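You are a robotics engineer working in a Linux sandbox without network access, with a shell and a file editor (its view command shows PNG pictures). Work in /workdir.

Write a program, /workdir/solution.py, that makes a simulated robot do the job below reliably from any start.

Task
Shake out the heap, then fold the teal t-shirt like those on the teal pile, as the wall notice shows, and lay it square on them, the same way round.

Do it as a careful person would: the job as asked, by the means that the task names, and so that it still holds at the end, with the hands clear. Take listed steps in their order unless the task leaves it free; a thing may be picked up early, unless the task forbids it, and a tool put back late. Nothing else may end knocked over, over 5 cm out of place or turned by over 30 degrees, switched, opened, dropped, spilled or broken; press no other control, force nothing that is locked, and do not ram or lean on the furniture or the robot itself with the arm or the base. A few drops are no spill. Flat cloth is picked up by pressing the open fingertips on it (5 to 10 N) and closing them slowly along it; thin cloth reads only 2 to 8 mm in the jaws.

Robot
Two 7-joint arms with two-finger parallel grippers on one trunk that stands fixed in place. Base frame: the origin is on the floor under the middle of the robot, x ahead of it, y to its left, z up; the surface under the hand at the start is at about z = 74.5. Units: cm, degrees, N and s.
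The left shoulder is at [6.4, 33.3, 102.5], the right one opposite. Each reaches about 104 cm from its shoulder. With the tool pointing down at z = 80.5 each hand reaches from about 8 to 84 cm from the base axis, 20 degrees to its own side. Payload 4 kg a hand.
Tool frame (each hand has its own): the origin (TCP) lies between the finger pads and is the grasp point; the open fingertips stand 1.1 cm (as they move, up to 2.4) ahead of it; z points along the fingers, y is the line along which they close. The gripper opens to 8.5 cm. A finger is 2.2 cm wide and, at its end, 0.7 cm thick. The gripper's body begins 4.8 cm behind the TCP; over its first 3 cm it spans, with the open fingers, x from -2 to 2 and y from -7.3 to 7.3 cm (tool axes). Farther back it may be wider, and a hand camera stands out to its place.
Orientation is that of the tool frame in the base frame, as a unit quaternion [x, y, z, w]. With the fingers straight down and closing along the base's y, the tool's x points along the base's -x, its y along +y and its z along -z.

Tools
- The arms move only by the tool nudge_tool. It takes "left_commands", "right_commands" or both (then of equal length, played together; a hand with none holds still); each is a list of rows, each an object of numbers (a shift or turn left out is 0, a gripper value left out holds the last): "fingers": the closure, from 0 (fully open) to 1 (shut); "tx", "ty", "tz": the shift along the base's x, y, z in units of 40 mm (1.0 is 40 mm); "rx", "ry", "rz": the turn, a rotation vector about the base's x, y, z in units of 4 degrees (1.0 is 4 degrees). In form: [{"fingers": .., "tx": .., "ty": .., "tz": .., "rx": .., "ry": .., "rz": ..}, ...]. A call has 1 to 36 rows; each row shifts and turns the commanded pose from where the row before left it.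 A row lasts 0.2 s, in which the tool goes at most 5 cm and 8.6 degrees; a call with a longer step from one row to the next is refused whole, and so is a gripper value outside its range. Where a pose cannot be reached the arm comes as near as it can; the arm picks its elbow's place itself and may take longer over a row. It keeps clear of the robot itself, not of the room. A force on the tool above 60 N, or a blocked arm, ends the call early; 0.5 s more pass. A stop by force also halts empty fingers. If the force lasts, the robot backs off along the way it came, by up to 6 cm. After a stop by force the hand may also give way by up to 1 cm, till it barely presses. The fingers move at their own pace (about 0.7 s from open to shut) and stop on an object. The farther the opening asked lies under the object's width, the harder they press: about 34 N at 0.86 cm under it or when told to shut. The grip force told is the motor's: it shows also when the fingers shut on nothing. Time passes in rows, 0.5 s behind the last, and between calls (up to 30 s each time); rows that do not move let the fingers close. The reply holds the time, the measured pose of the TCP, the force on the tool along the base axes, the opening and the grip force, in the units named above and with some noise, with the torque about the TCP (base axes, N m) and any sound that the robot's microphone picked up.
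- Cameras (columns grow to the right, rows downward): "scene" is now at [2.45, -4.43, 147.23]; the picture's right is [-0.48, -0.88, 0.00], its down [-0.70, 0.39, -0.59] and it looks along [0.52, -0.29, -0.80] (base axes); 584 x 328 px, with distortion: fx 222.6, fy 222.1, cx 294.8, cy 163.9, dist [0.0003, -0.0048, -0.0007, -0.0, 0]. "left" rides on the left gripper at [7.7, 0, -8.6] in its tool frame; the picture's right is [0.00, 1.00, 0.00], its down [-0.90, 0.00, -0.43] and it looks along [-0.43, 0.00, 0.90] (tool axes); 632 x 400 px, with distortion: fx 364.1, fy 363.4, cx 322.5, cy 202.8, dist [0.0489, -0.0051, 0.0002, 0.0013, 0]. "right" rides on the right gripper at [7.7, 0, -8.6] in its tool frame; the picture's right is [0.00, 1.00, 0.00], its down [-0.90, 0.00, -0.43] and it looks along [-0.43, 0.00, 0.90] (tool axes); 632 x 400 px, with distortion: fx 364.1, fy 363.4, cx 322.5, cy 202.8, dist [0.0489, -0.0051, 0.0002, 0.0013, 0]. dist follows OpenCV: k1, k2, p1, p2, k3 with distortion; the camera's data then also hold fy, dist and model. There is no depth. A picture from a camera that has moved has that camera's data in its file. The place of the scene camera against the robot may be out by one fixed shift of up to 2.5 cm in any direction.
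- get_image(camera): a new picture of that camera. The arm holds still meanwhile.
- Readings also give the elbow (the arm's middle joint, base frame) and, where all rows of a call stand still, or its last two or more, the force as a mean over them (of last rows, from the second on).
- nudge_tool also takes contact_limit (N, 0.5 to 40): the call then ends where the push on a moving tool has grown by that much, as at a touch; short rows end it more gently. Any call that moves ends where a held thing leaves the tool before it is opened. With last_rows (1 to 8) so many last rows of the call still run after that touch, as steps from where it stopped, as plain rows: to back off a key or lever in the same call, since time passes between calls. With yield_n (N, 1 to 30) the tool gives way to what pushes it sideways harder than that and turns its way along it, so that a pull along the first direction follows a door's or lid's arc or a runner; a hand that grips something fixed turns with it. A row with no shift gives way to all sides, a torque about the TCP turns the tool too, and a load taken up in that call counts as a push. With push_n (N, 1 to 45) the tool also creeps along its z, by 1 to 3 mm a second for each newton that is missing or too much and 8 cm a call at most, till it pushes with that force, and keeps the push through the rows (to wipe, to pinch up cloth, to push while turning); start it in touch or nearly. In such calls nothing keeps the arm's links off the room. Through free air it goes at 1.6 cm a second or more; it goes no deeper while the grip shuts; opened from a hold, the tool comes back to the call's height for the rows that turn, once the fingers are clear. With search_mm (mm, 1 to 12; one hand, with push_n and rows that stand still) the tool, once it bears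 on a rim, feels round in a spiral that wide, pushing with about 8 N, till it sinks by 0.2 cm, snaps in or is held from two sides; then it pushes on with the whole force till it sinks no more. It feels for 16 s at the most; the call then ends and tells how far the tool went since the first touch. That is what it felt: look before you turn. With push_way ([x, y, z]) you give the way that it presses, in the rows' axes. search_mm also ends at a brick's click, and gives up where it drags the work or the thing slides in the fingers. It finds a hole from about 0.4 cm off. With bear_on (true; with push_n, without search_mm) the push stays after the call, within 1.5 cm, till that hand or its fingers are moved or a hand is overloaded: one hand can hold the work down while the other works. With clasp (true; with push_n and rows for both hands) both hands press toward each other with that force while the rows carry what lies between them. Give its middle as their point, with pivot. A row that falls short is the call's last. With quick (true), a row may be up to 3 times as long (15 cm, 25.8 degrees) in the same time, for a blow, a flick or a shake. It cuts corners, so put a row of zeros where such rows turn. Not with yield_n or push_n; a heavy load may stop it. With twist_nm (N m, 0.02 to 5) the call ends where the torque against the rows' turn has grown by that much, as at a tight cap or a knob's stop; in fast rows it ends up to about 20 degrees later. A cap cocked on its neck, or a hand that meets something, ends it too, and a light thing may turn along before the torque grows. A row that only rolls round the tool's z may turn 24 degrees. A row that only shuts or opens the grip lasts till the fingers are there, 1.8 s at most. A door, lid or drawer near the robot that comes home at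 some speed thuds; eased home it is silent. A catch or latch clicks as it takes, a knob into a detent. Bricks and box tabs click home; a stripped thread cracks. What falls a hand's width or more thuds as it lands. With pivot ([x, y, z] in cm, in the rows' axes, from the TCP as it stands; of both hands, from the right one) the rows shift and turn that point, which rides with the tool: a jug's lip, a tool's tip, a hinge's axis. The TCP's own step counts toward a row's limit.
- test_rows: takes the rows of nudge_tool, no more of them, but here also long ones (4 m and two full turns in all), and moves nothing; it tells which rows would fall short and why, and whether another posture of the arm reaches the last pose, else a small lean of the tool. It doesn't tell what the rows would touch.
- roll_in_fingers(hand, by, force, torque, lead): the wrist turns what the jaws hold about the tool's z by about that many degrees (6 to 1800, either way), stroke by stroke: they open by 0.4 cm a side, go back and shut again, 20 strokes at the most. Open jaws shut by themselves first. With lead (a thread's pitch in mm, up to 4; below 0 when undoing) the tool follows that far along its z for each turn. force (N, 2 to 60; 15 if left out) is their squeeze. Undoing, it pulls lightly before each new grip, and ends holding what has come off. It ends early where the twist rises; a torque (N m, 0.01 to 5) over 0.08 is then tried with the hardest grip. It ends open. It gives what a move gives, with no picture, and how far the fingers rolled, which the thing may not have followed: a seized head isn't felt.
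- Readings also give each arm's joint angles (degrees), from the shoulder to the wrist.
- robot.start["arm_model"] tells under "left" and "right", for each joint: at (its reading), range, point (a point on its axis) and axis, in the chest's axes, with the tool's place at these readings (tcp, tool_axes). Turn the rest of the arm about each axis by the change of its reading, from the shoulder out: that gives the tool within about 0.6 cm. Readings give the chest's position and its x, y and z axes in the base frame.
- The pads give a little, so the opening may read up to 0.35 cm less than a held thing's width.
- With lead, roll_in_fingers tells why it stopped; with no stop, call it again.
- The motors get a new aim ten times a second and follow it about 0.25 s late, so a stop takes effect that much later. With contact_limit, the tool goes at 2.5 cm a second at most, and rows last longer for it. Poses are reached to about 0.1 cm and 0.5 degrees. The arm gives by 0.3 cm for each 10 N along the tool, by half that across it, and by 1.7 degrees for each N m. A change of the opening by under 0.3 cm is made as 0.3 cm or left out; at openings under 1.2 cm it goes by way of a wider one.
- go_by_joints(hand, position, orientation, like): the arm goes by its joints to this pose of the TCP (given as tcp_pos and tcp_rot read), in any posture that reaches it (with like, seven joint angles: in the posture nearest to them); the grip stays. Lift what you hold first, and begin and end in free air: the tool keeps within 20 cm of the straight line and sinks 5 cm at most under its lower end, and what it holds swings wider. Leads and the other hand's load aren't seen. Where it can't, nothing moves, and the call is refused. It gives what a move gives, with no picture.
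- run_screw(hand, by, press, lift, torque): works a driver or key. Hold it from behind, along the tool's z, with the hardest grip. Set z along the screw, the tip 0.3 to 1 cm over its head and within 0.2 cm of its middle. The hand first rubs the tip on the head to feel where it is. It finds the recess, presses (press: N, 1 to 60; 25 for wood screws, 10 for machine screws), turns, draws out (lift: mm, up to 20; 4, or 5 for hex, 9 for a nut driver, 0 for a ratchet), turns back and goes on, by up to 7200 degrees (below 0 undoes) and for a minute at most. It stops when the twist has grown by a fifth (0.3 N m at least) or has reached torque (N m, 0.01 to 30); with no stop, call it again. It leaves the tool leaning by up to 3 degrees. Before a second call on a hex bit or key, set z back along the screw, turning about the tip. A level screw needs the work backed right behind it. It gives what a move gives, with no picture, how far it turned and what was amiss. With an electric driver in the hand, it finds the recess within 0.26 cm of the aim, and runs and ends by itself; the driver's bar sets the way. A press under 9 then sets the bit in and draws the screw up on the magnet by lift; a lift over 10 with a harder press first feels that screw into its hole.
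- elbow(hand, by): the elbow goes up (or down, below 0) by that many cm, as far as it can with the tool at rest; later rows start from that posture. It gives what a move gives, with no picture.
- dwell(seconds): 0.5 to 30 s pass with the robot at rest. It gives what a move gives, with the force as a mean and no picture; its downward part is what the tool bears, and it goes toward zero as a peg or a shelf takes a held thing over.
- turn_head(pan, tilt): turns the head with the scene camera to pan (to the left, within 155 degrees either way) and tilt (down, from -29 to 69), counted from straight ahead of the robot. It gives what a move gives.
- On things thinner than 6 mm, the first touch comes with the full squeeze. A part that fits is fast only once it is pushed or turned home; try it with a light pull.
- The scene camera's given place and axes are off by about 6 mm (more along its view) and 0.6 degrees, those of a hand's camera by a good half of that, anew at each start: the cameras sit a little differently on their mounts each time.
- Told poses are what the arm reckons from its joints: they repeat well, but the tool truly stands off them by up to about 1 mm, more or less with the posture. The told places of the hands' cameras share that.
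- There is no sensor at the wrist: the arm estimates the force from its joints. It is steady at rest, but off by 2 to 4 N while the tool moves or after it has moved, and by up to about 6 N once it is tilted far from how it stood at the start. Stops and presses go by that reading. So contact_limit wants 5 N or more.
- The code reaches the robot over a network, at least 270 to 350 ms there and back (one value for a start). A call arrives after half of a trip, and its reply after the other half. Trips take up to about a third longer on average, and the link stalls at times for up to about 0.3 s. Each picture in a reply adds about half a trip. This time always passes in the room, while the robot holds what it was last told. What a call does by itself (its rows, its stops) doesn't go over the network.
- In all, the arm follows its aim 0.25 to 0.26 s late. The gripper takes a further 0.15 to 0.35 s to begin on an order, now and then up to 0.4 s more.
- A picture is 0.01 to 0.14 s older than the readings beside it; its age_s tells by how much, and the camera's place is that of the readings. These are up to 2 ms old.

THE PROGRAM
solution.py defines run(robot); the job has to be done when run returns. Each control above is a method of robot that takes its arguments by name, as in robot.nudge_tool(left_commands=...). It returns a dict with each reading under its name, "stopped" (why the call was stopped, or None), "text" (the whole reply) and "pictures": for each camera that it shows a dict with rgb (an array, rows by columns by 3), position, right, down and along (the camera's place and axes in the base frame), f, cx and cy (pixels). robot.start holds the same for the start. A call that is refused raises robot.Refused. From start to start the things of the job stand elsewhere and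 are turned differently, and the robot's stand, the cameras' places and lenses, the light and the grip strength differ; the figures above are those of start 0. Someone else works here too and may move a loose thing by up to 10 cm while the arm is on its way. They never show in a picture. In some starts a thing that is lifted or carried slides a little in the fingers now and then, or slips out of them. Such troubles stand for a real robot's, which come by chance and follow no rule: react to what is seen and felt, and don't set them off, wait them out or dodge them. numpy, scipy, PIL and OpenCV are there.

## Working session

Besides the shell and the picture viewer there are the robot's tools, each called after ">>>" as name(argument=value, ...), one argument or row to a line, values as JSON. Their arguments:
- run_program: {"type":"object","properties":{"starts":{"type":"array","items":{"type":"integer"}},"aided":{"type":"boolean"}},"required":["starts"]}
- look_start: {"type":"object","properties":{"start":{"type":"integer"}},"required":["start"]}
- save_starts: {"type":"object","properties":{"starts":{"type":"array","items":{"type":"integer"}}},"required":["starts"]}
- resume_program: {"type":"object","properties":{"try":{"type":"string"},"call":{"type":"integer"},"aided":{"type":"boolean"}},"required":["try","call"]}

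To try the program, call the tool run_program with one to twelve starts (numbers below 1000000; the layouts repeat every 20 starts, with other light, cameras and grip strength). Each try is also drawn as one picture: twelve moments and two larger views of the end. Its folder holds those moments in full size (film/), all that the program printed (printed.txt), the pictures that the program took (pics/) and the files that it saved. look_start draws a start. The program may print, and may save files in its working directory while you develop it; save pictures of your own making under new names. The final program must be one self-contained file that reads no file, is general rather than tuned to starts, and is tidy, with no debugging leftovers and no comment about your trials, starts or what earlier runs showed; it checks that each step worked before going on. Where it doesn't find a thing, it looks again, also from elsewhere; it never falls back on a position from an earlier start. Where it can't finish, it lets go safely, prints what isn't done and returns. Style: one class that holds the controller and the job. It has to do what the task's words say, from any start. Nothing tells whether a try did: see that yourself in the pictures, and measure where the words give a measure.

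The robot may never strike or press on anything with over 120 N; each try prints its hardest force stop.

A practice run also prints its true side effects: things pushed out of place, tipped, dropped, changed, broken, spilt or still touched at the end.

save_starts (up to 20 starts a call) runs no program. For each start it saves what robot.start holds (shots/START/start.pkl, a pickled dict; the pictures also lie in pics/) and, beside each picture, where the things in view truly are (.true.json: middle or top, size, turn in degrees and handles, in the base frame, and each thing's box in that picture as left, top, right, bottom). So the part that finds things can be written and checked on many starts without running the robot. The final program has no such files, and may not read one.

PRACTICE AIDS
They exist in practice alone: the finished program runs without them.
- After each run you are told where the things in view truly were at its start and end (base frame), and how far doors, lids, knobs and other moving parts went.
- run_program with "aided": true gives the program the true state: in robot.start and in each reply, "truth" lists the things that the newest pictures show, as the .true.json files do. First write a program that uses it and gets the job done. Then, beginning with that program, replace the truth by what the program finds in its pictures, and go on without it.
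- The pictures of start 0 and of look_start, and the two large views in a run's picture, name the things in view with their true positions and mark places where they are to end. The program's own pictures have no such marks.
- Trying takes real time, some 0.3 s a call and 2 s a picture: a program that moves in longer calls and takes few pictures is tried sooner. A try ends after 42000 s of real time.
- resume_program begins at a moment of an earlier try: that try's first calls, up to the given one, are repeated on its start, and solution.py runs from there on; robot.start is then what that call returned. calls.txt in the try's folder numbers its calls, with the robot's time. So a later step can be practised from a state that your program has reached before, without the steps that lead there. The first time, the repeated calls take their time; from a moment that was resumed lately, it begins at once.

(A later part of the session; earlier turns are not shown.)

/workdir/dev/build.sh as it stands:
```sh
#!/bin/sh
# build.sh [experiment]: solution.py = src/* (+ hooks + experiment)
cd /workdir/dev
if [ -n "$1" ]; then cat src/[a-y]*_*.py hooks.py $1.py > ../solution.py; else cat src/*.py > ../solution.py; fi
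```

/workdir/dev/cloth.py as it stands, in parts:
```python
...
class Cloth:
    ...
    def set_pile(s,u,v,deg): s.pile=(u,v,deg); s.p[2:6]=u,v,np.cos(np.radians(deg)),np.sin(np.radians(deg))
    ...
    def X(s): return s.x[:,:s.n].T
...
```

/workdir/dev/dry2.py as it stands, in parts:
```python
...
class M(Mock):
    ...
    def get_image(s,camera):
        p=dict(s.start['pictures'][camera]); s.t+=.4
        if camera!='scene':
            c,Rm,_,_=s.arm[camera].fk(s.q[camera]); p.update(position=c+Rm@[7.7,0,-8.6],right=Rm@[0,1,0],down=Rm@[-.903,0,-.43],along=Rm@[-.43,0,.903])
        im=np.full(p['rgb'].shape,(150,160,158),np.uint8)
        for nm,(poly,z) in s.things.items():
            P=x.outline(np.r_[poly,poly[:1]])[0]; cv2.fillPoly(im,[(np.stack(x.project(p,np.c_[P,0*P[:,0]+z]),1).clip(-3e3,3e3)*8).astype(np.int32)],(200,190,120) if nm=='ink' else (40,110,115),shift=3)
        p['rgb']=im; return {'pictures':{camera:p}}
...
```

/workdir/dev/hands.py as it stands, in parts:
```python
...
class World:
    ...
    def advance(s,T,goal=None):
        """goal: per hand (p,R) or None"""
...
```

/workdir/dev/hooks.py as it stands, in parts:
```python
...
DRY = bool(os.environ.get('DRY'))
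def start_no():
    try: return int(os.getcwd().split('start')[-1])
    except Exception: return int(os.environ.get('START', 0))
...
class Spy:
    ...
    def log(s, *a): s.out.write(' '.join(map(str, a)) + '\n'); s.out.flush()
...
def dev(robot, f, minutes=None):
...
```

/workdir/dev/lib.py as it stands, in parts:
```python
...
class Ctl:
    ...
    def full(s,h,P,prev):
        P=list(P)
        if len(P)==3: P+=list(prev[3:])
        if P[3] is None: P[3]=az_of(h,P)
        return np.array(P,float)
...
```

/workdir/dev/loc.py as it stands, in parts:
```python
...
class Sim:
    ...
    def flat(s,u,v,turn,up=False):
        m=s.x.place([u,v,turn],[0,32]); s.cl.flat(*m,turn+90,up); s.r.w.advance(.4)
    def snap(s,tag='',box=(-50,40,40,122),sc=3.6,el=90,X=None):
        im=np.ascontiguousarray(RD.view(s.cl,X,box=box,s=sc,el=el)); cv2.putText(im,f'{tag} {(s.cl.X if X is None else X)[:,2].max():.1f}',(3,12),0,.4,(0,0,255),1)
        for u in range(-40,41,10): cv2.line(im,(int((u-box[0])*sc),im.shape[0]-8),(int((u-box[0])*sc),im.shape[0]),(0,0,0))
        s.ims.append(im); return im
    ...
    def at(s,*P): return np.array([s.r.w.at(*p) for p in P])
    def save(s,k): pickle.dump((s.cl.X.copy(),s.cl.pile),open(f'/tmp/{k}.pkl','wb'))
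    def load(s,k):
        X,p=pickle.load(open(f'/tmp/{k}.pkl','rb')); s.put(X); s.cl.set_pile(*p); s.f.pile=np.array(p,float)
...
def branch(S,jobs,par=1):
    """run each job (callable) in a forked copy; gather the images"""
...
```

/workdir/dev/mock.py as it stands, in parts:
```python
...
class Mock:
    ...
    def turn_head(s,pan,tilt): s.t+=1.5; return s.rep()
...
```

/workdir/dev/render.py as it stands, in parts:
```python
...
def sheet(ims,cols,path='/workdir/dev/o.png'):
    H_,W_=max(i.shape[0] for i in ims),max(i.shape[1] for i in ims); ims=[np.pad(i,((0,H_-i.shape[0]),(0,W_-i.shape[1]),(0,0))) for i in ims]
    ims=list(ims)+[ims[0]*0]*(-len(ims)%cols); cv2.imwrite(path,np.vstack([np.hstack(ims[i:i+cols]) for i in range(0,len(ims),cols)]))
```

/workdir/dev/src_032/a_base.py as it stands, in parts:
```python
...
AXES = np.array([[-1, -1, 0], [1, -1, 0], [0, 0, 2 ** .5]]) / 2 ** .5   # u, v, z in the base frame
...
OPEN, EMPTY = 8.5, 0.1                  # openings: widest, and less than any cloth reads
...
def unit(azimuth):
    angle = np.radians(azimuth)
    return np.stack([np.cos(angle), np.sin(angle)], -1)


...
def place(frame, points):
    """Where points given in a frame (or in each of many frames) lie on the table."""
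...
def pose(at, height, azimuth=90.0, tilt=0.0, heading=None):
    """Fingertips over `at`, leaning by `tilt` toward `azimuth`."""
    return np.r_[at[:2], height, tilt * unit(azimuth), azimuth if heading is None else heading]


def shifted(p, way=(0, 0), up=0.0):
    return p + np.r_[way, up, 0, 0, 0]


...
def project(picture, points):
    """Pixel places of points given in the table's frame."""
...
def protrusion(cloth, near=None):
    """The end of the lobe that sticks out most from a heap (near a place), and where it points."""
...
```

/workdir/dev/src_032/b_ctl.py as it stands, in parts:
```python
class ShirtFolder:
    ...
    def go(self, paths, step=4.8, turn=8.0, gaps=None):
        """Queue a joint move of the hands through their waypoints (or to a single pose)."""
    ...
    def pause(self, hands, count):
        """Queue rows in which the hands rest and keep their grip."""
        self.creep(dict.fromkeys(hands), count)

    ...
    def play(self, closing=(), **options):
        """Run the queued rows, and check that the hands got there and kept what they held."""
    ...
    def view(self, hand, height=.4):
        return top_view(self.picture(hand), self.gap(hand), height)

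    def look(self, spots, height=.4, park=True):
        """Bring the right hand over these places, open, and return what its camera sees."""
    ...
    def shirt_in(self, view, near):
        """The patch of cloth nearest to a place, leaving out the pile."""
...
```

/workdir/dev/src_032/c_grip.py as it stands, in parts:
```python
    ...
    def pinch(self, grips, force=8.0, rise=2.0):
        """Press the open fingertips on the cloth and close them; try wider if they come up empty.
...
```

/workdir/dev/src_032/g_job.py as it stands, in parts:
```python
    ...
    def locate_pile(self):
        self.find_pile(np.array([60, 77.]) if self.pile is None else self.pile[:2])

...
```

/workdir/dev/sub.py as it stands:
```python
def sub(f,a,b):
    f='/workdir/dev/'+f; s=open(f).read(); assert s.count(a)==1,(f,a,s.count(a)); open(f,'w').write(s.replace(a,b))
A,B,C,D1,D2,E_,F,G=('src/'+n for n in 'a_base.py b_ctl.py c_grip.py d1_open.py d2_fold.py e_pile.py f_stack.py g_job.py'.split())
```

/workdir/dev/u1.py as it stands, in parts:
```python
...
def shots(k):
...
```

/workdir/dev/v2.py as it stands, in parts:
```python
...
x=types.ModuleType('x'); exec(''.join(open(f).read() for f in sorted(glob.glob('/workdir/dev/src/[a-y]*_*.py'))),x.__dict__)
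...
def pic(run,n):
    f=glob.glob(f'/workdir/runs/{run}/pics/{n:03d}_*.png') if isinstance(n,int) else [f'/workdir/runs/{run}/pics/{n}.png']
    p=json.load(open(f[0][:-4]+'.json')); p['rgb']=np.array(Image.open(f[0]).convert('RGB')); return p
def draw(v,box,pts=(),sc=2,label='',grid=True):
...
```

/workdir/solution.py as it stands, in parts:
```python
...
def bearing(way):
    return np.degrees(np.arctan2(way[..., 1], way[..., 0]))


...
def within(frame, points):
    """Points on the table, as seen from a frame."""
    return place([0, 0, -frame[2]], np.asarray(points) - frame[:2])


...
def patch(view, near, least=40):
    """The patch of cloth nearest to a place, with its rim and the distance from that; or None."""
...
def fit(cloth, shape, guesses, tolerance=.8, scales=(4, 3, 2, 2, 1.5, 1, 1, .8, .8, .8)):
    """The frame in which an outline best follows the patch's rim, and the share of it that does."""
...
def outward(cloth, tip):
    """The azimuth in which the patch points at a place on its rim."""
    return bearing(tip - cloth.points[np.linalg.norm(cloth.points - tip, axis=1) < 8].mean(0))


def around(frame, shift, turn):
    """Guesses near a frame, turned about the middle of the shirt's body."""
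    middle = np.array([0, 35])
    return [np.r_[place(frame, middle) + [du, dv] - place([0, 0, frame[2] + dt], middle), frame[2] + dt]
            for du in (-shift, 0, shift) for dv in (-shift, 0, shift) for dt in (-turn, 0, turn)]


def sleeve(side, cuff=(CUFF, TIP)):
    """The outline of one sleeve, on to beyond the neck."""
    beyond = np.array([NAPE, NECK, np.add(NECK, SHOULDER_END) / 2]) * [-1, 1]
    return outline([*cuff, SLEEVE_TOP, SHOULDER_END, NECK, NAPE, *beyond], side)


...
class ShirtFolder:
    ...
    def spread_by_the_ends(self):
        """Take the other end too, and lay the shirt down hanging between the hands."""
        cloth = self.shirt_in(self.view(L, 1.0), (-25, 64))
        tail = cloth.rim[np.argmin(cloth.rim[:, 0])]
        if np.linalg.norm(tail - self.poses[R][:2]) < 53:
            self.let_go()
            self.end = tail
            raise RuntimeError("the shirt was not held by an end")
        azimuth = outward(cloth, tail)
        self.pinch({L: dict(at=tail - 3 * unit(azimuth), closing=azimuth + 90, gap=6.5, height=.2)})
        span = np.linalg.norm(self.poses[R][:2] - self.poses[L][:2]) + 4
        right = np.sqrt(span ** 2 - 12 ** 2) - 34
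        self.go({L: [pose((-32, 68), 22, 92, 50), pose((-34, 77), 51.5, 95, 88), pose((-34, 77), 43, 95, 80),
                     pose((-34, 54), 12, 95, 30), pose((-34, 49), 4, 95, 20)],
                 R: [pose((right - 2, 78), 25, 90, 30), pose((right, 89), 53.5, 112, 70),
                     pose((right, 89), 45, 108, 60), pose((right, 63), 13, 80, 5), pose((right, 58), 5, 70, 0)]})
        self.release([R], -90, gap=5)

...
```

```bash
cd /workdir/dev; cat > h1.py <<'EOF'
from loc import *
PATHS={'old':lambda p:(p((-36,68),80,135,80),[p((-2,65),46,110,40),p((31,64),11,80,0)]),
 'v2':lambda p:(p((-50,67),84,145,90),[p((-21,66),64,125,62),p((-2,65),45,110,40),p((31,64),11,80,0)]),
 'v3':lambda p:(p((-50,67),84,145,90),[p((-38,67),80,137,82),p((-16,66),66,122,60),p((6,65),40,105,33),p((31,64),11,80,0)])}
Lb=float(sys.argv[1]); out=[]
for turn,up in eval(sys.argv[2]):
    S=Sim('src',Lb=Lb); x=S.x; f=S.f; S.r.verbose=False
    F=np.r_[np.array([-10,80])-x.place([0,0,turn],[35,49]),turn]; S.cl.set_pile(165,76,0); S.flat(*F,up=up); f.go({'left':x.PARKED})
    az=turn+35; f.pinch({'right':dict(at=np.array([-10,80.])-1*x.unit(az),closing=az+90,gap=6,height=.2)})
    f.go({'right':[x.shifted(f.poses['right'],up=22),x.pose((-36,68),80,135,80)]}); f.play()
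    def job(name):
        def g():
            top,path=PATHS[name](x.pose); f.go({'right':top}); f.play()
            for _ in range(2):
                f.go({'right':x.shifted(top,(4,0),-7)},step=14,turn=24); f.pause(['right'],1); f.go({'right':top},step=14,turn=24); f.pause(['right'],1)
            f.play(quick=True); S.r.w.advance(.5); low=S.cl.X[:,2].min(); f.go({'right':path}); f.play()
            c=S.at((25,0),(-25,0)); c=c[np.argmin(c[:,0])]
            print(turn,up,name,'low %.1f'%low,'corner',c,'tuck %.1f'%(c[0]-S.cl.X[:,0].min()),flush=True); S.snap(f'{turn} {name}',box=(-50,40,45,85),sc=3.3)
        return g
    out+=branch(S,[job(n) for n in PATHS])
RD.sheet(out,3,f'o{sys.argv[3]}.png')
EOF
time (timeout 170 python3 h1.py 1.55 "[(110,False),(-70,False),(20,False)]" 1 > /tmp/h1a.txt 2>&1 & timeout 170 python3 h1.py 1.55 "[(110,True),(-70,True),(200,False)]" 2 > /tmp/h1b.txt 2>&1; wait); cat /tmp/h1a.txt /tmp/h1b.txt
```

```text
110 False old low 0.1 corner [-36.2  62.1   0.1] tuck 0.0
110 False v2 low 2.9 corner [-39.6  60.7   0.1] tuck 0.0
110 False v3 low 2.9 corner [-34.4  64.5   0.1] tuck 0.0
110 True old low 0.1 corner [-29.2  61.9   0.1] tuck 3.4
110 True v2 low 2.7 corner [-38.4  64.1   0.1] tuck 0.0
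110 True v3 low 2.7 corner [-29.9  66.4   0.1] tuck 0.2
real	2m50.028s
user	5m35.297s
sys	0m0.713s
```

```bash
cd /workdir/dev; cat > x33.py <<'EOF'
k=start_no()
def job(c):
    c.locate_pile(); tip, azimuth = protrusion(c.shirt_in(c.look((-10,75),1.),(-10,75)))
    c.pinch({R: dict(at=tip - 2.8 * unit(azimuth), closing=azimuth + 90, gap=6, height=.2)})
    v=k%2 if not os.environ.get('V') else int(os.environ['V']); c.log('variant',v)
    top=[pose((-50,67),84,145,90),pose((-53,67),83,148,92)][v]
    path=[[pose((-21,66),64,125,62)],[pose((-44,67),81,141,86),pose((-19,66),65,124,62)]][v]
    c.go({R: [shifted(c.poses[R], up=22), top]}); c.play()
    for _ in range(3):
        c.go({R: shifted(top, (4, 0), -7)}, step=14, turn=24); c.pause([R], 1); c.go({R: top}, step=14, turn=24); c.pause([R], 1)
    c.play(quick=True); c.robot.get_image(camera='scene')
    c.go({R: [*path, pose((-1, 65), 45, 110, 40), pose((33, 64), 11, 80, 0)]})
    c.go({L: pose((-31, 52), 30, 90, 30)}, gaps={L: OPEN}); c.play(); c.view(L)
def run(robot):
    robot.turn_head(pan=-25,tilt=35) if not DRY else 0
    dev(robot,job); raise SystemError('experiment only')
EOF
./build.sh x33; for v in 0 1; do V=$v DRY=1 python3 dry2.py 1 2>&1 | tail -12 | cut -c1-220; done
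```

```text
   ! clear (33.9, 1.9, 1.3, 2) j6 [20. 33.] dq 27
#13 pic scene
#14[43.2|2] (28) L[-31.  52.  30.] F[0 0 0] g8.50 q40,34,-3,64,0,53,3 R[33. 64. 11.] F[0 0 0] g0.40 q-39,26,37,113,-21,48,33
#15 pic left
Traceback (most recent call last):
  File "/workdir/dev/dry2.py", line 46, in <module>
    os.makedirs('/tmp/dry',exist_ok=True); os.chdir('/tmp/dry'); x.run(m)
                                                                 ~~~~~^^^
  File "/workdir/solution.py", line 1176, in run
    dev(robot,job); raise SystemError('experiment only')
                    ^^^^^^^^^^^^^^^^^^^^^^^^^^^^^^^^^^^^
SystemError: experiment only
   ! clear (32.3, 1.9, 1.3, 2) j6 [14. 28.] dq 28
#13 pic scene
#14[43.4|2] (29) L[-31.  52.  30.] F[0 0 0] g8.50 q40,34,-3,64,0,53,3 R[33. 64. 11.] F[0 0 0] g0.40 q-38,26,38,113,-22,48,33
#15 pic left
Traceback (most recent call last):
  File "/workdir/dev/dry2.py", line 46, in <module>
    os.makedirs('/tmp/dry',exist_ok=True); os.chdir('/tmp/dry'); x.run(m)
                                                                 ~~~~~^^^
  File "/workdir/solution.py", line 1176, in run
    dev(robot,job); raise SystemError('experiment only')
                    ^^^^^^^^^^^^^^^^^^^^^^^^^^^^^^^^^^^^
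SystemError: experiment only
```

View /workdir/runs/032_start77/pics/042_scene.png

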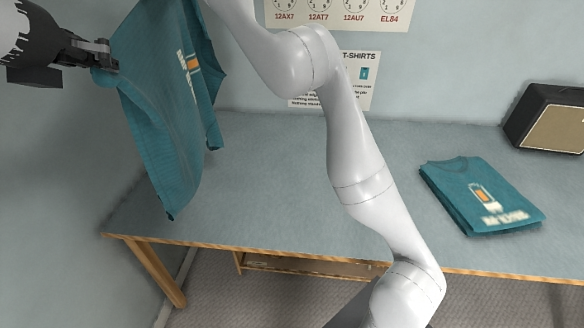

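```bash
cd /workdir/dev; python3 - <<'EOF'
from v2 import *
p=pic('032_start77','042_scene')
def hit(px,z):
    d=np.array(p['along'])+(px[0]-p['cx'])/p['f']*np.array(p['right'])+(px[1]-p['cy'])/p['fy']*np.array(p['down'])
    o=x.AXES@(np.array(p['position'])-x.ORIGIN); d=x.AXES@d; return o+d*(z-o[2])/d[2]
print('table corner',hit((99,233),0),'table left',hit((150,170),0),hit((205,113),0),'floor',hit((168,312),-74.5),hit((196,252),-74.5))
im=p['rgb'].copy()
im=cv2.resize(im[:,:300],None,fx=3,fy=3,interpolation=cv2.INTER_CUBIC); im=(255*(im/255.)**.7).astype(np.uint8)
for u in (-50,-55,-60,-65):
    P=np.c_[np.full(40,u),np.linspace(48,121,40),np.zeros(40)]; c,r=x.project(p,P)
    for a,b in zip(c,r): cv2.circle(im,(int(a*3),int(b*3)),1,(255,0,0),-1)
    P=np.c_[np.full(40,u),np.linspace(48,121,40),np.full(40,-74.5)]; c,r=x.project(p,P)
    for a,b in zip(c,r): cv2.circle(im,(int(a*3),int(b*3)),1,(0,0,255),-1)
Image.fromarray(im).save('o.png')
EOF
V=0 DRY=1 python3 dry2.py 1 2>&1 | grep "^#\|!" | tail -8 | cut -c1-220
```

```text
table corner [-66.5  47.8   0. ] table left [-65.6  78.    0. ] [-59.7 123.3   0. ] floor [-68.6  49.1 -74.5] [-67.6  83.4 -74.5]
#9[25.6|1] bear<pinch(1) R[-24.4  86.4  -0.9] F[ 0  0 10] g6.00 q-12,76,-20,26,21,76,-17
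#10[28.3|1] pinch(9) R[-24.2  86.6   1.6] F[0 0 0] g0.40 q-12,74,-20,27,20,77,-16
#11[33.0|1] (19) R[-50.  67.  84.] F[0 0 0] g0.40 q13,29,-18,28,36,32,-21
#12[36.3|1] (12) R[-50.  67.  84.] F[0 0 0] g0.40 q13,30,-21,28,39,33,-22
   ! clear (33.9, 1.9, 1.3, 2) j6 [20. 33.] dq 27
#13 pic scene
#14[43.2|2] (28) L[-31.  52.  30.] F[0 0 0] g8.50 q40,34,-3,64,0,53,3 R[33. 64. 11.] F[0 0 0] g0.40 q-39,26,37,113,-21,48,33
#15 pic left
```

View /workdir/dev/o.png

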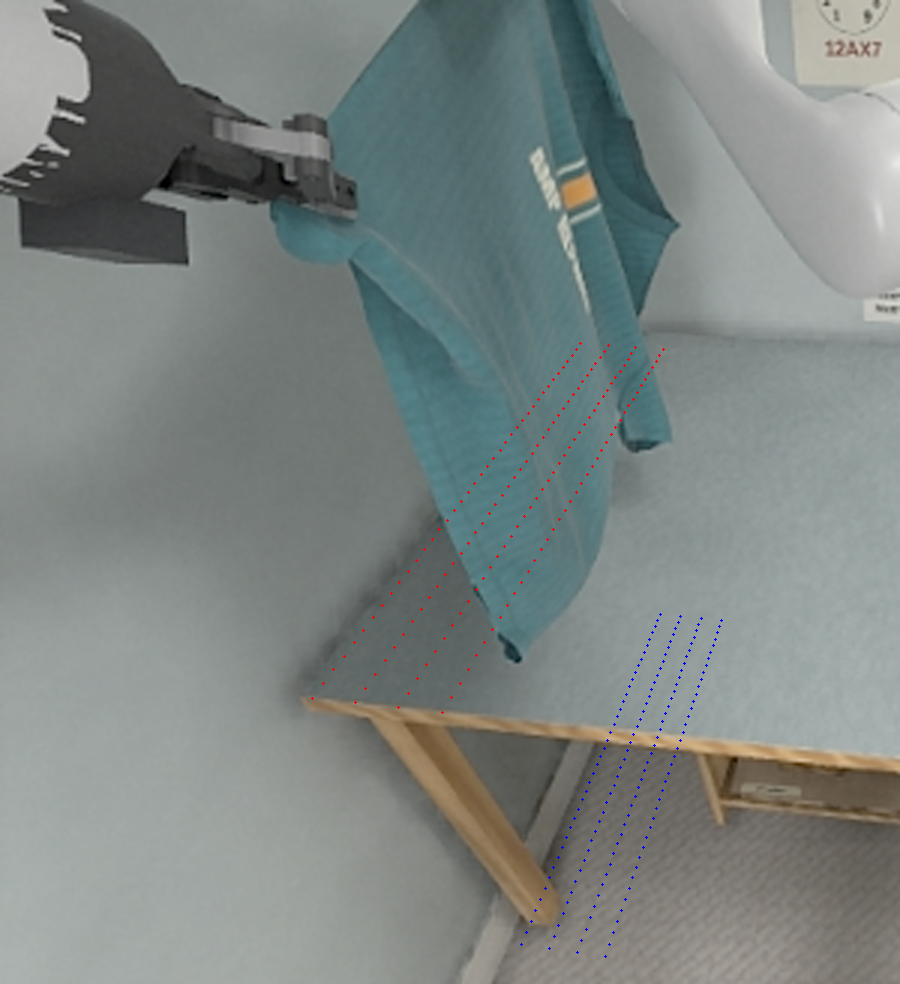

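```bash
cd /workdir/dev; python3 - <<'EOF'
from v2 import *
best=[]
for f in glob.glob('/workdir/runs/0[0-2]*/pics/*.json')+glob.glob('/workdir/start0/pics/*.json'):
    if 'true' in f: continue
    p=json.load(open(f))
    if 'along' not in p: continue
    P=np.array([[-66,67,84.],[-55,67,88.]]); o=x.AXES@(np.array(p['position'])-x.ORIGIN); al=x.AXES@np.array(p['along'])
    if ((P-o)@al).min()<5: continue
    c,r=x.project(p,P); H=400 if 'scene' not in f else 328
    if (c>0).all() and (c<584).all() and (r>0).all() and (r<H).all(): best.append((f,c,r))
print(len(best),best[:8])
EOF
ls ../runs/032_start77/film; ls ../start0 ../start0/pics
```

```text
2 [('/workdir/runs/004_start0/pics/031_scene.json', array([ 88.9, 118.1], dtype=float32), array([37.5, 18.9], dtype=float32)), ('/workdir/runs/004_start0/pics/029_scene.json', array([ 88.9, 118.1], dtype=float32), array([37.5, 18.9], dtype=float32))]
00_0s.png
01_22s.png
02_44s.png
03_70s.png
04_81s.png
05_99s.png
06_126s.png
07_157s.png
08_196s.png
09_253s.png
10_296s.png
11_348s.png
../start0:
pics

../start0/pics:
000_left.json
000_left.png
000_right.json
000_right.png
000_scene.json
000_scene.png
```

View /workdir/runs/032_start77/film.png

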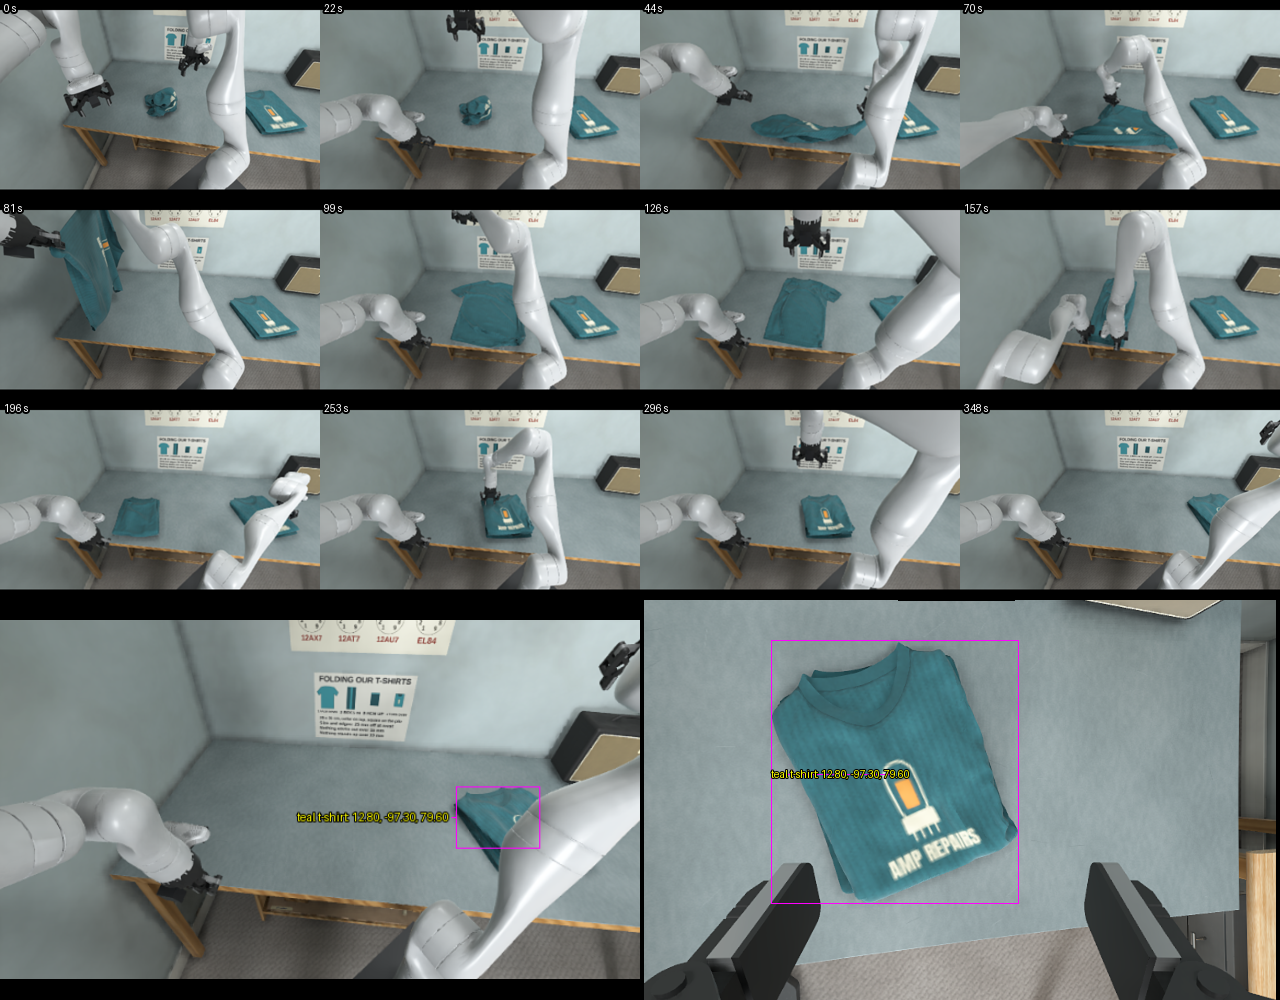

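View /workdir/runs/004_start0/pics/031_scene.png

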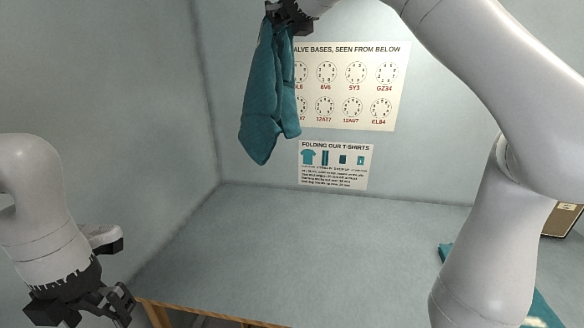

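```bash
cd /workdir/dev; cat > e16.py <<'EOF'
from sub import *
sub(D1,"self.poses[L][:2]) + 4","self.poses[L][:2]) + 2.5")
EOF
python3 e16.py; cat > x33.py <<'EOF'
k=start_no()
def job(c):
    c.locate_pile(); tip, azimuth = protrusion(c.shirt_in(c.look((-10,75),1.),(-10,75)))
    c.pinch({R: dict(at=tip - 2.8 * unit(azimuth), closing=azimuth + 90, gap=6, height=.2)})
    v=k%2; c.log('variant',v)
    top=[pose((-50,67),84,145,90),pose((-52,67),83,147,90)][v]
    path=[[pose((-21,66),64,125,62)],[pose((-43,67),81,141,86),pose((-19,66),65,124,62)]][v]
    c.go({R: [shifted(c.poses[R], up=22), top]}); c.play()
    for _ in range(3):
        c.go({R: shifted(top, (4, 0), -7)}, step=14, turn=24); c.pause([R], 1); c.go({R: top}, step=14, turn=24); c.pause([R], 1)
    c.play(quick=True); c.robot.get_image(camera='scene')
    c.go({R: [*path, pose((-1, 65), 45, 110, 40), pose((33, 64), 11, 80, 0)]})
    c.go({L: pose((-31, 52), 30, 90, 30)}, gaps={L: OPEN}); c.play()
    c.spread_by_the_ends(); c.look((-2, 78), park=False)
def run(robot):
    robot.turn_head(pan=-25,tilt=35) if not DRY else 0
    dev(robot,job,minutes=40); raise SystemError('experiment only, not the whole job')
EOF
./build.sh x33; for k in 1 4; do DRY=1 python3 dry2.py $k 2>&1 | grep "^#\|!" | tail -12 | cut -c1-220; done
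```

```text
#11[33.0|1] (19) R[-52.  67.  83.] F[0 0 0] g0.40 q13,32,-19,27,34,30,-19
#12[36.3|1] (12) R[-52.  67.  83.] F[0 0 0] g0.40 q12,32,-21,27,37,30,-20
   ! clear (32.8, 1.9, 1.3, 3) j6 [18. 30.] dq 27
#13 pic scene
#14[43.2|1] (28) L[-31.  52.  30.] F[0 0 0] g8.50 q40,34,-3,64,0,53,3 R[33. 64. 11.] F[0 0 0] g0.40 q-38,26,38,113,-22,48,33
#15 pic left
#16[46.7|1] pinch<spread_by_the_ends(11) L[-20.4  74.1   0.3] F[0 0 5] g6.50 q31,89,-40,28,-11,30,68
#17[49.4|1] pinch<spread_by_the_ends(9) L[-20.2  74.3   2.8] F[0 0 0] g0.40 q31,86,-39,28,-11,31,65
#18[54.3|2] look(20) L[-34.   56.9  15.9] F[0 0 0] g0.40 q45,44,8,76,-13,25,10 R[21.4 66.3 17. ] F[0 0 0] g0.40 q-19,12,38,119,-16,42,15
#19[59.2|2] look(20) L[-34.  49.   4.] F[0 0 0] g0.40 q44,50,8,78,-12,32,10 R[-2. 72. 51.] F[0 0 0] g8.50 q10,13,34,54,-1,94,-23
#20 pic right
#21[63.0] joints right like[-25.  12. -18.  54.  18.  94. -23.] q[-24.  13. -17.  53.  15.  95. -33.] None
#11[33.0|1] (19) R[-50.  67.  84.] F[0 0 0] g0.40 q13,29,-18,28,36,32,-22
#12[36.3|1] (12) R[-50.  67.  84.] F[0 0 0] g0.40 q13,30,-21,28,39,33,-22
   ! clear (33.9, 1.9, 1.3, 2) j6 [20. 33.] dq 27
#13 pic scene
#14[43.2|2] (28) L[-31.  52.  30.] F[0 0 0] g8.50 q40,34,-3,64,0,53,3 R[33. 64. 11.] F[0 0 0] g0.40 q-39,26,37,113,-21,48,33
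#15 pic left
#16[46.7|2] pinch<spread_by_the_ends(11) L[-20.4  74.1   0.3] F[0 0 5] g6.50 q31,89,-40,28,-10,30,68
#17[49.4|2] pinch<spread_by_the_ends(9) L[-20.2  74.3   2.8] F[0 0 0] g0.40 q31,86,-39,28,-11,31,65
#18[54.3|2] look(20) L[-34.   56.9  15.9] F[0 0 0] g0.40 q45,44,8,76,-13,25,10 R[21.4 66.3 17. ] F[0 0 0] g0.40 q-20,11,37,119,-16,42,15
#19[59.2|3] look(20) L[-34.  49.   4.] F[0 0 0] g0.40 q44,50,8,78,-12,32,10 R[-2. 72. 51.] F[0 0 0] g8.50 q9,13,33,54,0,94,-23
#20 pic right
#21[63.0] joints right like[-25.  12. -18.  54.  18.  94. -23.] q[-24.  13. -17.  53.  15.  95. -33.] None
```

>>> run_program(
  starts=[107,113,114,110,116,101,104,117,112,109,119,100],
  aided=true,
)

```text
start 107: the program crashed; ended at 70 s after 24 calls; force stops 0; side effects: shop tee is still touched; picture: runs/033_start107/film.png
truly, at the start (base frame, cm): teal t-shirt middle [58.8, -46.5, 78.9], its own corners (two of the hem, then the upper outer ends) [[66.0, -52.5, 74.9], [56.7, -47.0, 74.7], [73.4, -43.2, 75.7], [59.5, -55.5, 74.6]], the middle of its top edge [53.3, -36.5, 75.0], 12% lying open
truly, at the end (base frame, cm): teal t-shirt middle [44.0, -45.5, 75.6], its own corners (two of the hem, then the upper outer ends) [[56.6, -9.1, 80.0], [58.0, -47.1, 74.7], [13.5, -67.2, 76.0], [68.2, -49.8, 74.6]], the middle of its top edge [37.3, -68.4, 74.7], 46% lying open
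Traceback (most recent call last):
  File "solution.py", line 1177, in run
    dev(robot,job,minutes=40); raise SystemError('experiment only, not the whole job')
                               ^^^^^^^^^^^^^^^^^^^^^^^^^^^^^^^^^^^^^^^^^^^^^^^^^^^^^^^
SystemError: experiment only, not the whole job

start 113: the program crashed; ended at 59 s after 18 calls; force stops 0; side effects: shop tee is still touched; picture: runs/033_start113/film.png
truly, at the start (base frame, cm): teal t-shirt middle [58.8, -46.5, 78.9], its own corners (two of the hem, then the upper outer ends) [[66.0, -52.5, 74.9], [56.7, -47.0, 74.7], [73.4, -43.2, 75.7], [59.5, -55.5, 74.6]], the middle of its top edge [53.3, -36.5, 75.0], 12% lying open
truly, at the end (base frame, cm): teal t-shirt middle [44.6, -42.7, 75.6], its own corners (two of the hem, then the upper outer ends) [[56.9, -7.1, 79.0], [59.1, -47.5, 74.7], [15.7, -66.0, 75.3], [71.3, -47.7, 74.6]], the middle of its top edge [38.9, -65.8, 74.7], 48% lying open
Traceback (most recent call last):
  File "solution.py", line 1177, in run
    dev(robot,job,minutes=40); raise SystemError('experiment only, not the whole job')
                               ^^^^^^^^^^^^^^^^^^^^^^^^^^^^^^^^^^^^^^^^^^^^^^^^^^^^^^^
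SystemError: experiment only, not the whole job

start 114: the program crashed; ended at 59 s after 19 calls; force stops 0; side effects: shop tee is still touched; picture: runs/033_start114/film.png
truly, at the start (base frame, cm): teal t-shirt middle [58.8, -46.5, 78.9], its own corners (two of the hem, then the upper outer ends) [[66.0, -52.5, 74.9], [56.7, -47.0, 74.7], [73.4, -43.2, 75.7], [59.5, -55.5, 74.6]], the middle of its top edge [53.3, -36.5, 75.0], 12% lying open
truly, at the end (base frame, cm): teal t-shirt middle [42.3, -44.8, 75.6], its own corners (two of the hem, then the upper outer ends) [[56.6, -9.1, 80.6], [55.4, -47.0, 74.7], [14.4, -68.7, 75.7], [67.6, -50.9, 74.6]], the middle of its top edge [35.7, -68.5, 74.7], 47% lying open
Traceback (most recent call last):
  File "solution.py", line 1177, in run
    dev(robot,job,minutes=40); raise SystemError('experiment only, not the whole job')
                               ^^^^^^^^^^^^^^^^^^^^^^^^^^^^^^^^^^^^^^^^^^^^^^^^^^^^^^^
SystemError: experiment only, not the whole job

start 110: the program crashed; ended at 64 s after 21 calls; force stops 0; side effects: shop tee is still touched; picture: runs/033_start110/film.png
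truly, at the start (base frame, cm): teal t-shirt middle [58.8, -46.5, 78.9], its own corners (two of the hem, then the upper outer ends) [[66.0, -52.5, 74.9], [56.7, -47.0, 74.7], [73.4, -43.2, 75.7], [59.5, -55.5, 74.6]], the middle of its top edge [53.3, -36.5, 75.0], 12% lying open
truly, at the end (base frame, cm): teal t-shirt middle [43.5, -43.3, 75.6], its own corners (two of the hem, then the upper outer ends) [[55.2, -8.8, 80.3], [57.5, -45.3, 74.7], [14.8, -67.2, 74.7], [69.9, -48.5, 74.6]], the middle of its top edge [37.2, -66.0, 74.7], 48% lying open
Traceback (most recent call last):
  File "solution.py", line 1177, in run
    dev(robot,job,minutes=40); raise SystemError('experiment only, not the whole job')
                               ^^^^^^^^^^^^^^^^^^^^^^^^^^^^^^^^^^^^^^^^^^^^^^^^^^^^^^^
SystemError: experiment only, not the whole job

start 116: the program crashed; ended at 54 s after 17 calls; force stops 0; side effects: shop tee is still touched; picture: runs/033_start116/film.png
truly, at the start (base frame, cm): teal t-shirt middle [58.8, -46.5, 78.9], its own corners (two of the hem, then the upper outer ends) [[66.0, -52.5, 74.9], [56.7, -47.0, 74.7], [73.4, -43.2, 75.7], [59.5, -55.5, 74.6]], the middle of its top edge [53.3, -36.5, 75.0], 12% lying open
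truly, at the end (base frame, cm): teal t-shirt middle [52.2, -46.2, 85.6], its own corners (two of the hem, then the upper outer ends) [[65.3, -17.5, 95.2], [57.4, -41.8, 74.6], [35.4, -69.8, 101.2], [74.1, -45.9, 74.6]], the middle of its top edge [41.6, -64.3, 74.7], 27% lying open
Traceback (most recent call last):
  File "solution.py", line 1177, in run
    dev(robot,job,minutes=40); raise SystemError('experiment only, not the whole job')
                               ^^^^^^^^^^^^^^^^^^^^^^^^^^^^^^^^^^^^^^^^^^^^^^^^^^^^^^^
SystemError: experiment only, not the whole job

start 101: the program crashed; ended at 59 s after 20 calls; force stops 0; side effects: shop tee is still touched; picture: runs/033_start101/film.png
truly, at the start (base frame, cm): teal t-shirt middle [58.8, -46.5, 78.9], its own corners (two of the hem, then the upper outer ends) [[66.0, -52.5, 74.9], [56.7, -47.0, 74.7], [73.4, -43.2, 75.7], [59.5, -55.5, 74.6]], the middle of its top edge [53.3, -36.5, 75.0], 12% lying open
truly, at the end (base frame, cm): teal t-shirt middle [45.3, -43.2, 75.5], its own corners (two of the hem, then the upper outer ends) [[56.4, -6.7, 79.5], [59.0, -43.5, 74.7], [16.9, -67.3, 75.6], [71.7, -49.7, 74.6]], the middle of its top edge [38.7, -66.5, 74.7], 48% lying open
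Traceback (most recent call last):
  File "solution.py", line 1177, in run
    dev(robot,job,minutes=40); raise SystemError('experiment only, not the whole job')
                               ^^^^^^^^^^^^^^^^^^^^^^^^^^^^^^^^^^^^^^^^^^^^^^^^^^^^^^^
SystemError: experiment only, not the whole job

start 104: the program crashed; ended at 66 s after 21 calls; force stops 0; side effects: shop tee is still touched; picture: runs/033_start104/film.png
truly, at the start (base frame, cm): teal t-shirt middle [58.8, -46.5, 78.9], its own corners (two of the hem, then the upper outer ends) [[66.0, -52.5, 74.9], [56.7, -47.0, 74.7], [73.4, -43.2, 75.7], [59.5, -55.5, 74.6]], the middle of its top edge [53.3, -36.5, 75.0], 12% lying open
truly, at the end (base frame, cm): teal t-shirt middle [43.6, -43.1, 75.7], its own corners (two of the hem, then the upper outer ends) [[54.4, -8.7, 79.5], [57.3, -44.5, 74.7], [15.0, -66.8, 75.5], [70.0, -48.5, 74.6]], the middle of its top edge [37.5, -66.1, 74.7], 46% lying open
Traceback (most recent call last):
  File "solution.py", line 1177, in run
    dev(robot,job,minutes=40); raise SystemError('experiment only, not the whole job')
                               ^^^^^^^^^^^^^^^^^^^^^^^^^^^^^^^^^^^^^^^^^^^^^^^^^^^^^^^
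SystemError: experiment only, not the whole job

start 117: the program crashed; ended at 62 s after 19 calls; force stops 0; side effects: shop tee is still touched; picture: runs/033_start117/film.png
truly, at the start (base frame, cm): teal t-shirt middle [58.8, -46.5, 78.9], its own corners (two of the hem, then the upper outer ends) [[66.0, -52.5, 74.9], [56.7, -47.0, 74.7], [73.4, -43.2, 75.7], [59.5, -55.5, 74.6]], the middle of its top edge [53.3, -36.5, 75.0], 12% lying open
truly, at the end (base frame, cm): teal t-shirt middle [40.1, -42.9, 75.4], its own corners (two of the hem, then the upper outer ends) [[59.0, -10.7, 78.0], [51.8, -45.9, 74.7], [14.4, -68.1, 75.6], [66.3, -50.8, 74.6]], the middle of its top edge [34.4, -67.9, 74.7], 53% lying open
Traceback (most recent call last):
  File "solution.py", line 1177, in run
    dev(robot,job,minutes=40); raise SystemError('experiment only, not the whole job')
                               ^^^^^^^^^^^^^^^^^^^^^^^^^^^^^^^^^^^^^^^^^^^^^^^^^^^^^^^
SystemError: experiment only, not the whole job

start 112: the program crashed; ended at 56 s after 16 calls; force stops 0; side effects: shop tee is still touched; picture: runs/033_start112/film.png
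truly, at the start (base frame, cm): teal t-shirt middle [60.8, -42.1, 78.9], its own corners (two of the hem, then the upper outer ends) [[53.6, -36.0, 74.9], [62.9, -41.5, 74.7], [46.3, -45.3, 75.7], [60.2, -33.0, 74.6]], the middle of its top edge [66.3, -52.1, 75.0], 12% lying open
truly, at the end (base frame, cm): teal t-shirt middle [45.4, -47.0, 78.5], its own corners (two of the hem, then the upper outer ends) [[61.2, -13.2, 87.8], [53.3, -41.2, 74.7], [22.4, -63.4, 87.4], [64.5, -51.9, 74.6]], the middle of its top edge [33.4, -66.2, 74.7], 35% lying open; folded teal t-shirt middle [19.5, -93.9, 77.4], turned -156.0 degrees; folded teal t-shirt middle [20.5, -93.3, 75.4], turned -158.0 degrees
Traceback (most recent call last):
  File "solution.py", line 1177, in run
    dev(robot,job,minutes=40); raise SystemError('experiment only, not the whole job')
                               ^^^^^^^^^^^^^^^^^^^^^^^^^^^^^^^^^^^^^^^^^^^^^^^^^^^^^^^
SystemError: experiment only, not the whole job

start 109: the program crashed; ended at 61 s after 19 calls; force stops 0; side effects: shop tee is still touched; picture: runs/033_start109/film.png
truly, at the start (base frame, cm): teal t-shirt middle [60.8, -42.1, 78.9], its own corners (two of the hem, then the upper outer ends) [[53.6, -36.0, 74.9], [62.9, -41.5, 74.7], [46.3, -45.3, 75.7], [60.2, -33.0, 74.6]], the middle of its top edge [66.3, -52.1, 75.0], 12% lying open
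truly, at the end (base frame, cm): teal t-shirt middle [47.5, -47.6, 80.6], its own corners (two of the hem, then the upper outer ends) [[62.2, -13.0, 90.6], [56.8, -44.4, 74.7], [25.1, -64.6, 92.9], [67.8, -51.2, 74.6]], the middle of its top edge [35.8, -66.4, 74.7], 32% lying open; folded teal t-shirt middle [14.8, -102.1, 77.4], turned -123.0 degrees; folded teal t-shirt middle [15.6, -101.4, 75.4], turned -126.0 degrees
Traceback (most recent call last):
  File "solution.py", line 1177, in run
    dev(robot,job,minutes=40); raise SystemError('experiment only, not the whole job')
                               ^^^^^^^^^^^^^^^^^^^^^^^^^^^^^^^^^^^^^^^^^^^^^^^^^^^^^^^
SystemError: experiment only, not the whole job

start 119: the program crashed; ended at 62 s after 20 calls; force stops 0; side effects: shop tee is still touched; picture: runs/033_start119/film.png
truly, at the start (base frame, cm): teal t-shirt middle [60.8, -42.1, 78.9], its own corners (two of the hem, then the upper outer ends) [[53.6, -36.0, 74.9], [62.9, -41.5, 74.7], [46.3, -45.3, 75.7], [60.2, -33.0, 74.6]], the middle of its top edge [66.3, -52.1, 75.0], 12% lying open
truly, at the end (base frame, cm): teal t-shirt middle [47.9, -48.0, 79.4], its own corners (two of the hem, then the upper outer ends) [[63.6, -15.5, 91.2], [58.5, -48.5, 74.7], [27.1, -64.0, 92.1], [65.6, -51.6, 74.6]], the middle of its top edge [35.2, -65.0, 74.7], 34% lying open; folded teal t-shirt middle [18.3, -88.6, 77.4], turned -129.0 degrees; folded teal t-shirt middle [19.2, -88.2, 75.4], turned -132.0 degrees
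Traceback (most recent call last):
  File "solution.py", line 1177, in run
    dev(robot,job,minutes=40); raise SystemError('experiment only, not the whole job')
                               ^^^^^^^^^^^^^^^^^^^^^^^^^^^^^^^^^^^^^^^^^^^^^^^^^^^^^^^
SystemError: experiment only, not the whole job

start 100: the program crashed; ended at 58 s after 18 calls; force stops 0; side effects: shop tee is still touched; picture: runs/033_start100/film.png
truly, at the start (base frame, cm): teal t-shirt middle [60.8, -42.1, 78.9], its own corners (two of the hem, then the upper outer ends) [[53.6, -36.0, 74.9], [62.9, -41.5, 74.7], [46.3, -45.3, 75.7], [60.2, -33.0, 74.6]], the middle of its top edge [66.3, -52.1, 75.0], 12% lying open
truly, at the end (base frame, cm): teal t-shirt middle [47.3, -44.7, 81.8], its own corners (two of the hem, then the upper outer ends) [[64.8, -16.0, 88.4], [52.5, -36.8, 74.7], [27.8, -63.3, 90.7], [66.5, -50.4, 74.6]], the middle of its top edge [35.0, -64.6, 74.7], 32% lying open; folded teal t-shirt middle [7.4, -100.3, 77.4], turned -139.0 degrees
Traceback (most recent call last):
  File "solution.py", line 1177, in run
    dev(robot,job,minutes=40); raise SystemError('experiment only, not the whole job')
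                               ^^^^^^^^^^^^^^^^^^^^^^^^^^^^^^^^^^^^^^^^^^^^^^^^^^^^^^^
SystemError: experiment only, not the whole job
```

```bash
cd /workdir/dev; ./build.sh; cat > w4.py <<'EOF'
from u1 import *
import u1,re
u1.RUN='033'; ims=[]; ims2=[]
for k in [107,113,101,117,114,110,116,104,109,119,112,100]:
    G=shots(k); T=open(f'/workdir/runs/033_start{k}/log.txt').read()
    i=next(i for i,g in enumerate(G) if 'left' in g.pics[0]); v=view(G[i],1.); cl=x.patch(v,(-25,64)); tail=cl.rim[np.argmin(cl.rim[:,0])]
    o=f'{k} v{k%2} tail {tail}'
    ims.append(draw(v,(-46,0,46,82),[tail-3*x.unit(x.outward(cl,tail))],sc=1.6,label=f'{k} v{k%2}'))
    if i+1<len(G):
        v2=view(G[i+1]); c2=x.patch(v2,(0,70)); held=np.array([-34,49]); turn=7-(x.bearing(np.add(x.TIP,x.HEM))+12)
        guess=np.r_[held-x.place([0,0,turn],[2.5-25,0]),turn]; fr,sh=x.fit(c2,x.sleeve(-1),x.around(guess,5,12)); o+=f' L in frame {x.within(fr,held)} turn {fr[2]:.0f} sh {sh:.2f}'
        ims2.append(draw(v2,(-45,47,40,100),[],sc=.8,label=str(k)))
    print(o); print('   ',[l[:190] for l in T.split('\n') if 'pinch<spread' in l or '!' in l][:1], [l[:150] for l in T.split('\n') if 'look' in l and 'L[-34' in l][:1])
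sheet(ims+ims2,6)
EOF
python3 w4.py
```

```text
107 v1 tail [-36.   56.6] L in frame [-29.6  10.3] turn -36 sh 0.87
    ['#16[50.6|1635] pinch<spread_by_the_ends(12) L[-32.2  57.8  -0.1] F[ 0 -2  3] g6.56 q26,78,-27,29,2,66,74'] ['#21[66.4|2647] look(22) L[-34.   49.1   4.1] F[ 0 -3 -1] g0.40 q41,50,2,78,-3,32,3 R[-1.9 71.9 51. ] F[-1 -2 -5] g8.52 q0,13,20,53,4,95,-26']
113 v1 tail [-34.   61.6] L in frame [-27.3  13.1] turn -37 sh 0.93
    ['#13[44.2|1564] pinch<spread_by_the_ends(11) L[-30.1  62.5   0.4] F[-2  0  3] g6.55 q26,80,-24,29,-11,58,73'] ['#15[52.8|2153] look(22) L[-34.   56.9  15.9] F[-1  0 -1] g0.36 q46,44,10,76,-16,24,12 R[30.4 66.3 17.1] F[-2  1  0] g0.72 q-65,13,2,115,-9,42,21']
101 v1 tail [-33.8  56.1] L in frame [-25.8  11.7] turn -38 sh 0.91
    ['#14[44.0|1540] pinch<spread_by_the_ends(13) L[-30.   57.2  -0.1] F[-1  0 -1] g6.52 q27,78,-27,28,2,68,75'] ['#17[53.3|2193] look(23) L[-34.   59.7  19.6] F[ 1  0 -2] g0.52 q41,43,2,74,-4,21,3 R[30.5 69.3 20.8] F[1 2 3] g0.64 q-70,11,-2,112,-15,44,29']
117 v1 tail [-38.   61.3] L in frame [-30.4  10.3] turn -38 sh 0.90
    ['#13[45.9|1704] pinch<spread_by_the_ends(12) L[-35.8  62.    0.3] F[ 0 -1  2] g6.57 q58,79,31,30,1,58,-67'] ['#16[55.5|2363] look(23) L[-34.   56.7  15.8] F[-1 -1  0] g0.48 q39,44,-2,76,5,24,-4 R[36.1 66.1 16.8] F[1 0 2] g0.63 q-63,16,15,112,-16,45,35']
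114 v0 tail [-37.5  57.8] L in frame [-29.6   9.7] turn -38 sh 0.91
    ['#13[43.5|1634] pinch<spread_by_the_ends(12) L[-33.7  59.1   0. ] F[1 1 3] g6.56 q25,78,-19,28,-10,65,75'] ['#16[52.5|2262] look(22) L[-34.   59.5  19.5] F[1 1 0] g0.51 q46,43,11,75,-19,20,14 R[34.1 69.3 20.7] F[ 0 -1 -3] g0.65 q-66,12,10,110,-20,46,39']
110 v0 tail [-35.8  55.1] L in frame [-27.9  12.9] turn -37 sh 0.91
    ['#14[46.0|1545] pinch<spread_by_the_ends(13) L[-31.9  56.5  -0.2] F[1 0 0] g6.52 q29,77,-18,28,-4,69,76'] ['#18[61.0|2542] look(22) L[-34.   49.    3.9] F[ 1  1 -1] g0.40 q44,50,9,78,-13,32,10 R[-2.  71.9 51. ] F[ 0 -1  1] g8.53 q1,12,22,54,3,94,-25']
116 v0 tail [-26.   55.7]
    ['#13[44.2|1821] pinch<spread_by_the_ends(13) L[-22.2  57.1  -0.1] F[ 1 -2  3] g6.56 q35,78,-19,27,-6,69,77'] ['#16[54.2|2646] look(23) L[-34.   62.2  23.1] F[ 1  0 -2] g0.65 q44,42,7,73,-15,17,11 R[22.7 72.3 24.5] F[-1  0 -1] g0.71 q-63,6,-6,112,-15,40,22']
104 v0 tail [-35.8  57.9] L in frame [-28.   12.2] turn -37 sh 0.92
    ['#15[50.2|1756] pinch<spread_by_the_ends(12) L[-32.   59.3   0.1] F[2 0 3] g6.55 q27,78,-20,28,-8,65,74'] ['#17[58.2|2356] look(22) L[-34.   59.6  19.6] F[-2 -1  0] g0.39 q45,43,9,75,-16,21,12 R[32.4 69.3 20.8] F[-1  0  1] g0.68 q-56,12,18,111,-22,46,39']
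109 v1 tail [-32.5  65.7]
    ['#15[50.8|1857] pinch<spread_by_the_ends(10) L[-28.9  67.4   0.3] F[ 2 -1  2] g6.55 q26,83,-28,27,-14,50,71'] ['#18[60.4|2573] look(21) L[-34.   56.8  15.8] F[ 1 -1  1] g0.39 q46,44,10,76,-17,25,13 R[29.2 66.1 16.9] F[-1 -2  2] g0.56 q-44,13,24,116,-16,43,26']
119 v1 tail [-29.5  71.1]
    ['#17[53.5|1820] pinch<spread_by_the_ends(11) L[-26.   72.2   0.9] F[ 1 -3  6] g6.55 q27,87,-33,27,-19,38,74'] []
112 v0 tail [-32.8  70.9]
    ['#13[46.3|1814] pinch<spread_by_the_ends(11) L[-29.3  72.3   0.5] F[-2 -1  3] g6.55 q27,85,-29,27,-18,37,67'] ['#15[55.8|2519] look(21) L[-34.   54.   11.8] F[-1  0 -1] g0.47 q47,46,13,78,-20,28,14 R[30.  62.9 12.9] F[0 0 0] g0.68 q-56,16,9,119,-5,40,13']
100 v0 tail [-27.2  76.2]
    ['#15[48.6|1690] pinch<spread_by_the_ends(11) L[-24.5  76.6   0.8] F[-2  2  5] g6.55 q67,89,49,32,-1,20,-60'] ['#17[57.8|2504] look(20) L[-34.   56.8  15.7] F[0 2 0] g0.68 q36,44,-6,75,10,25,-7 R[26.2 66.2 17. ] F[ 0  0 -2] g0.55 q-49,11,12,117,-10,41,15']
```

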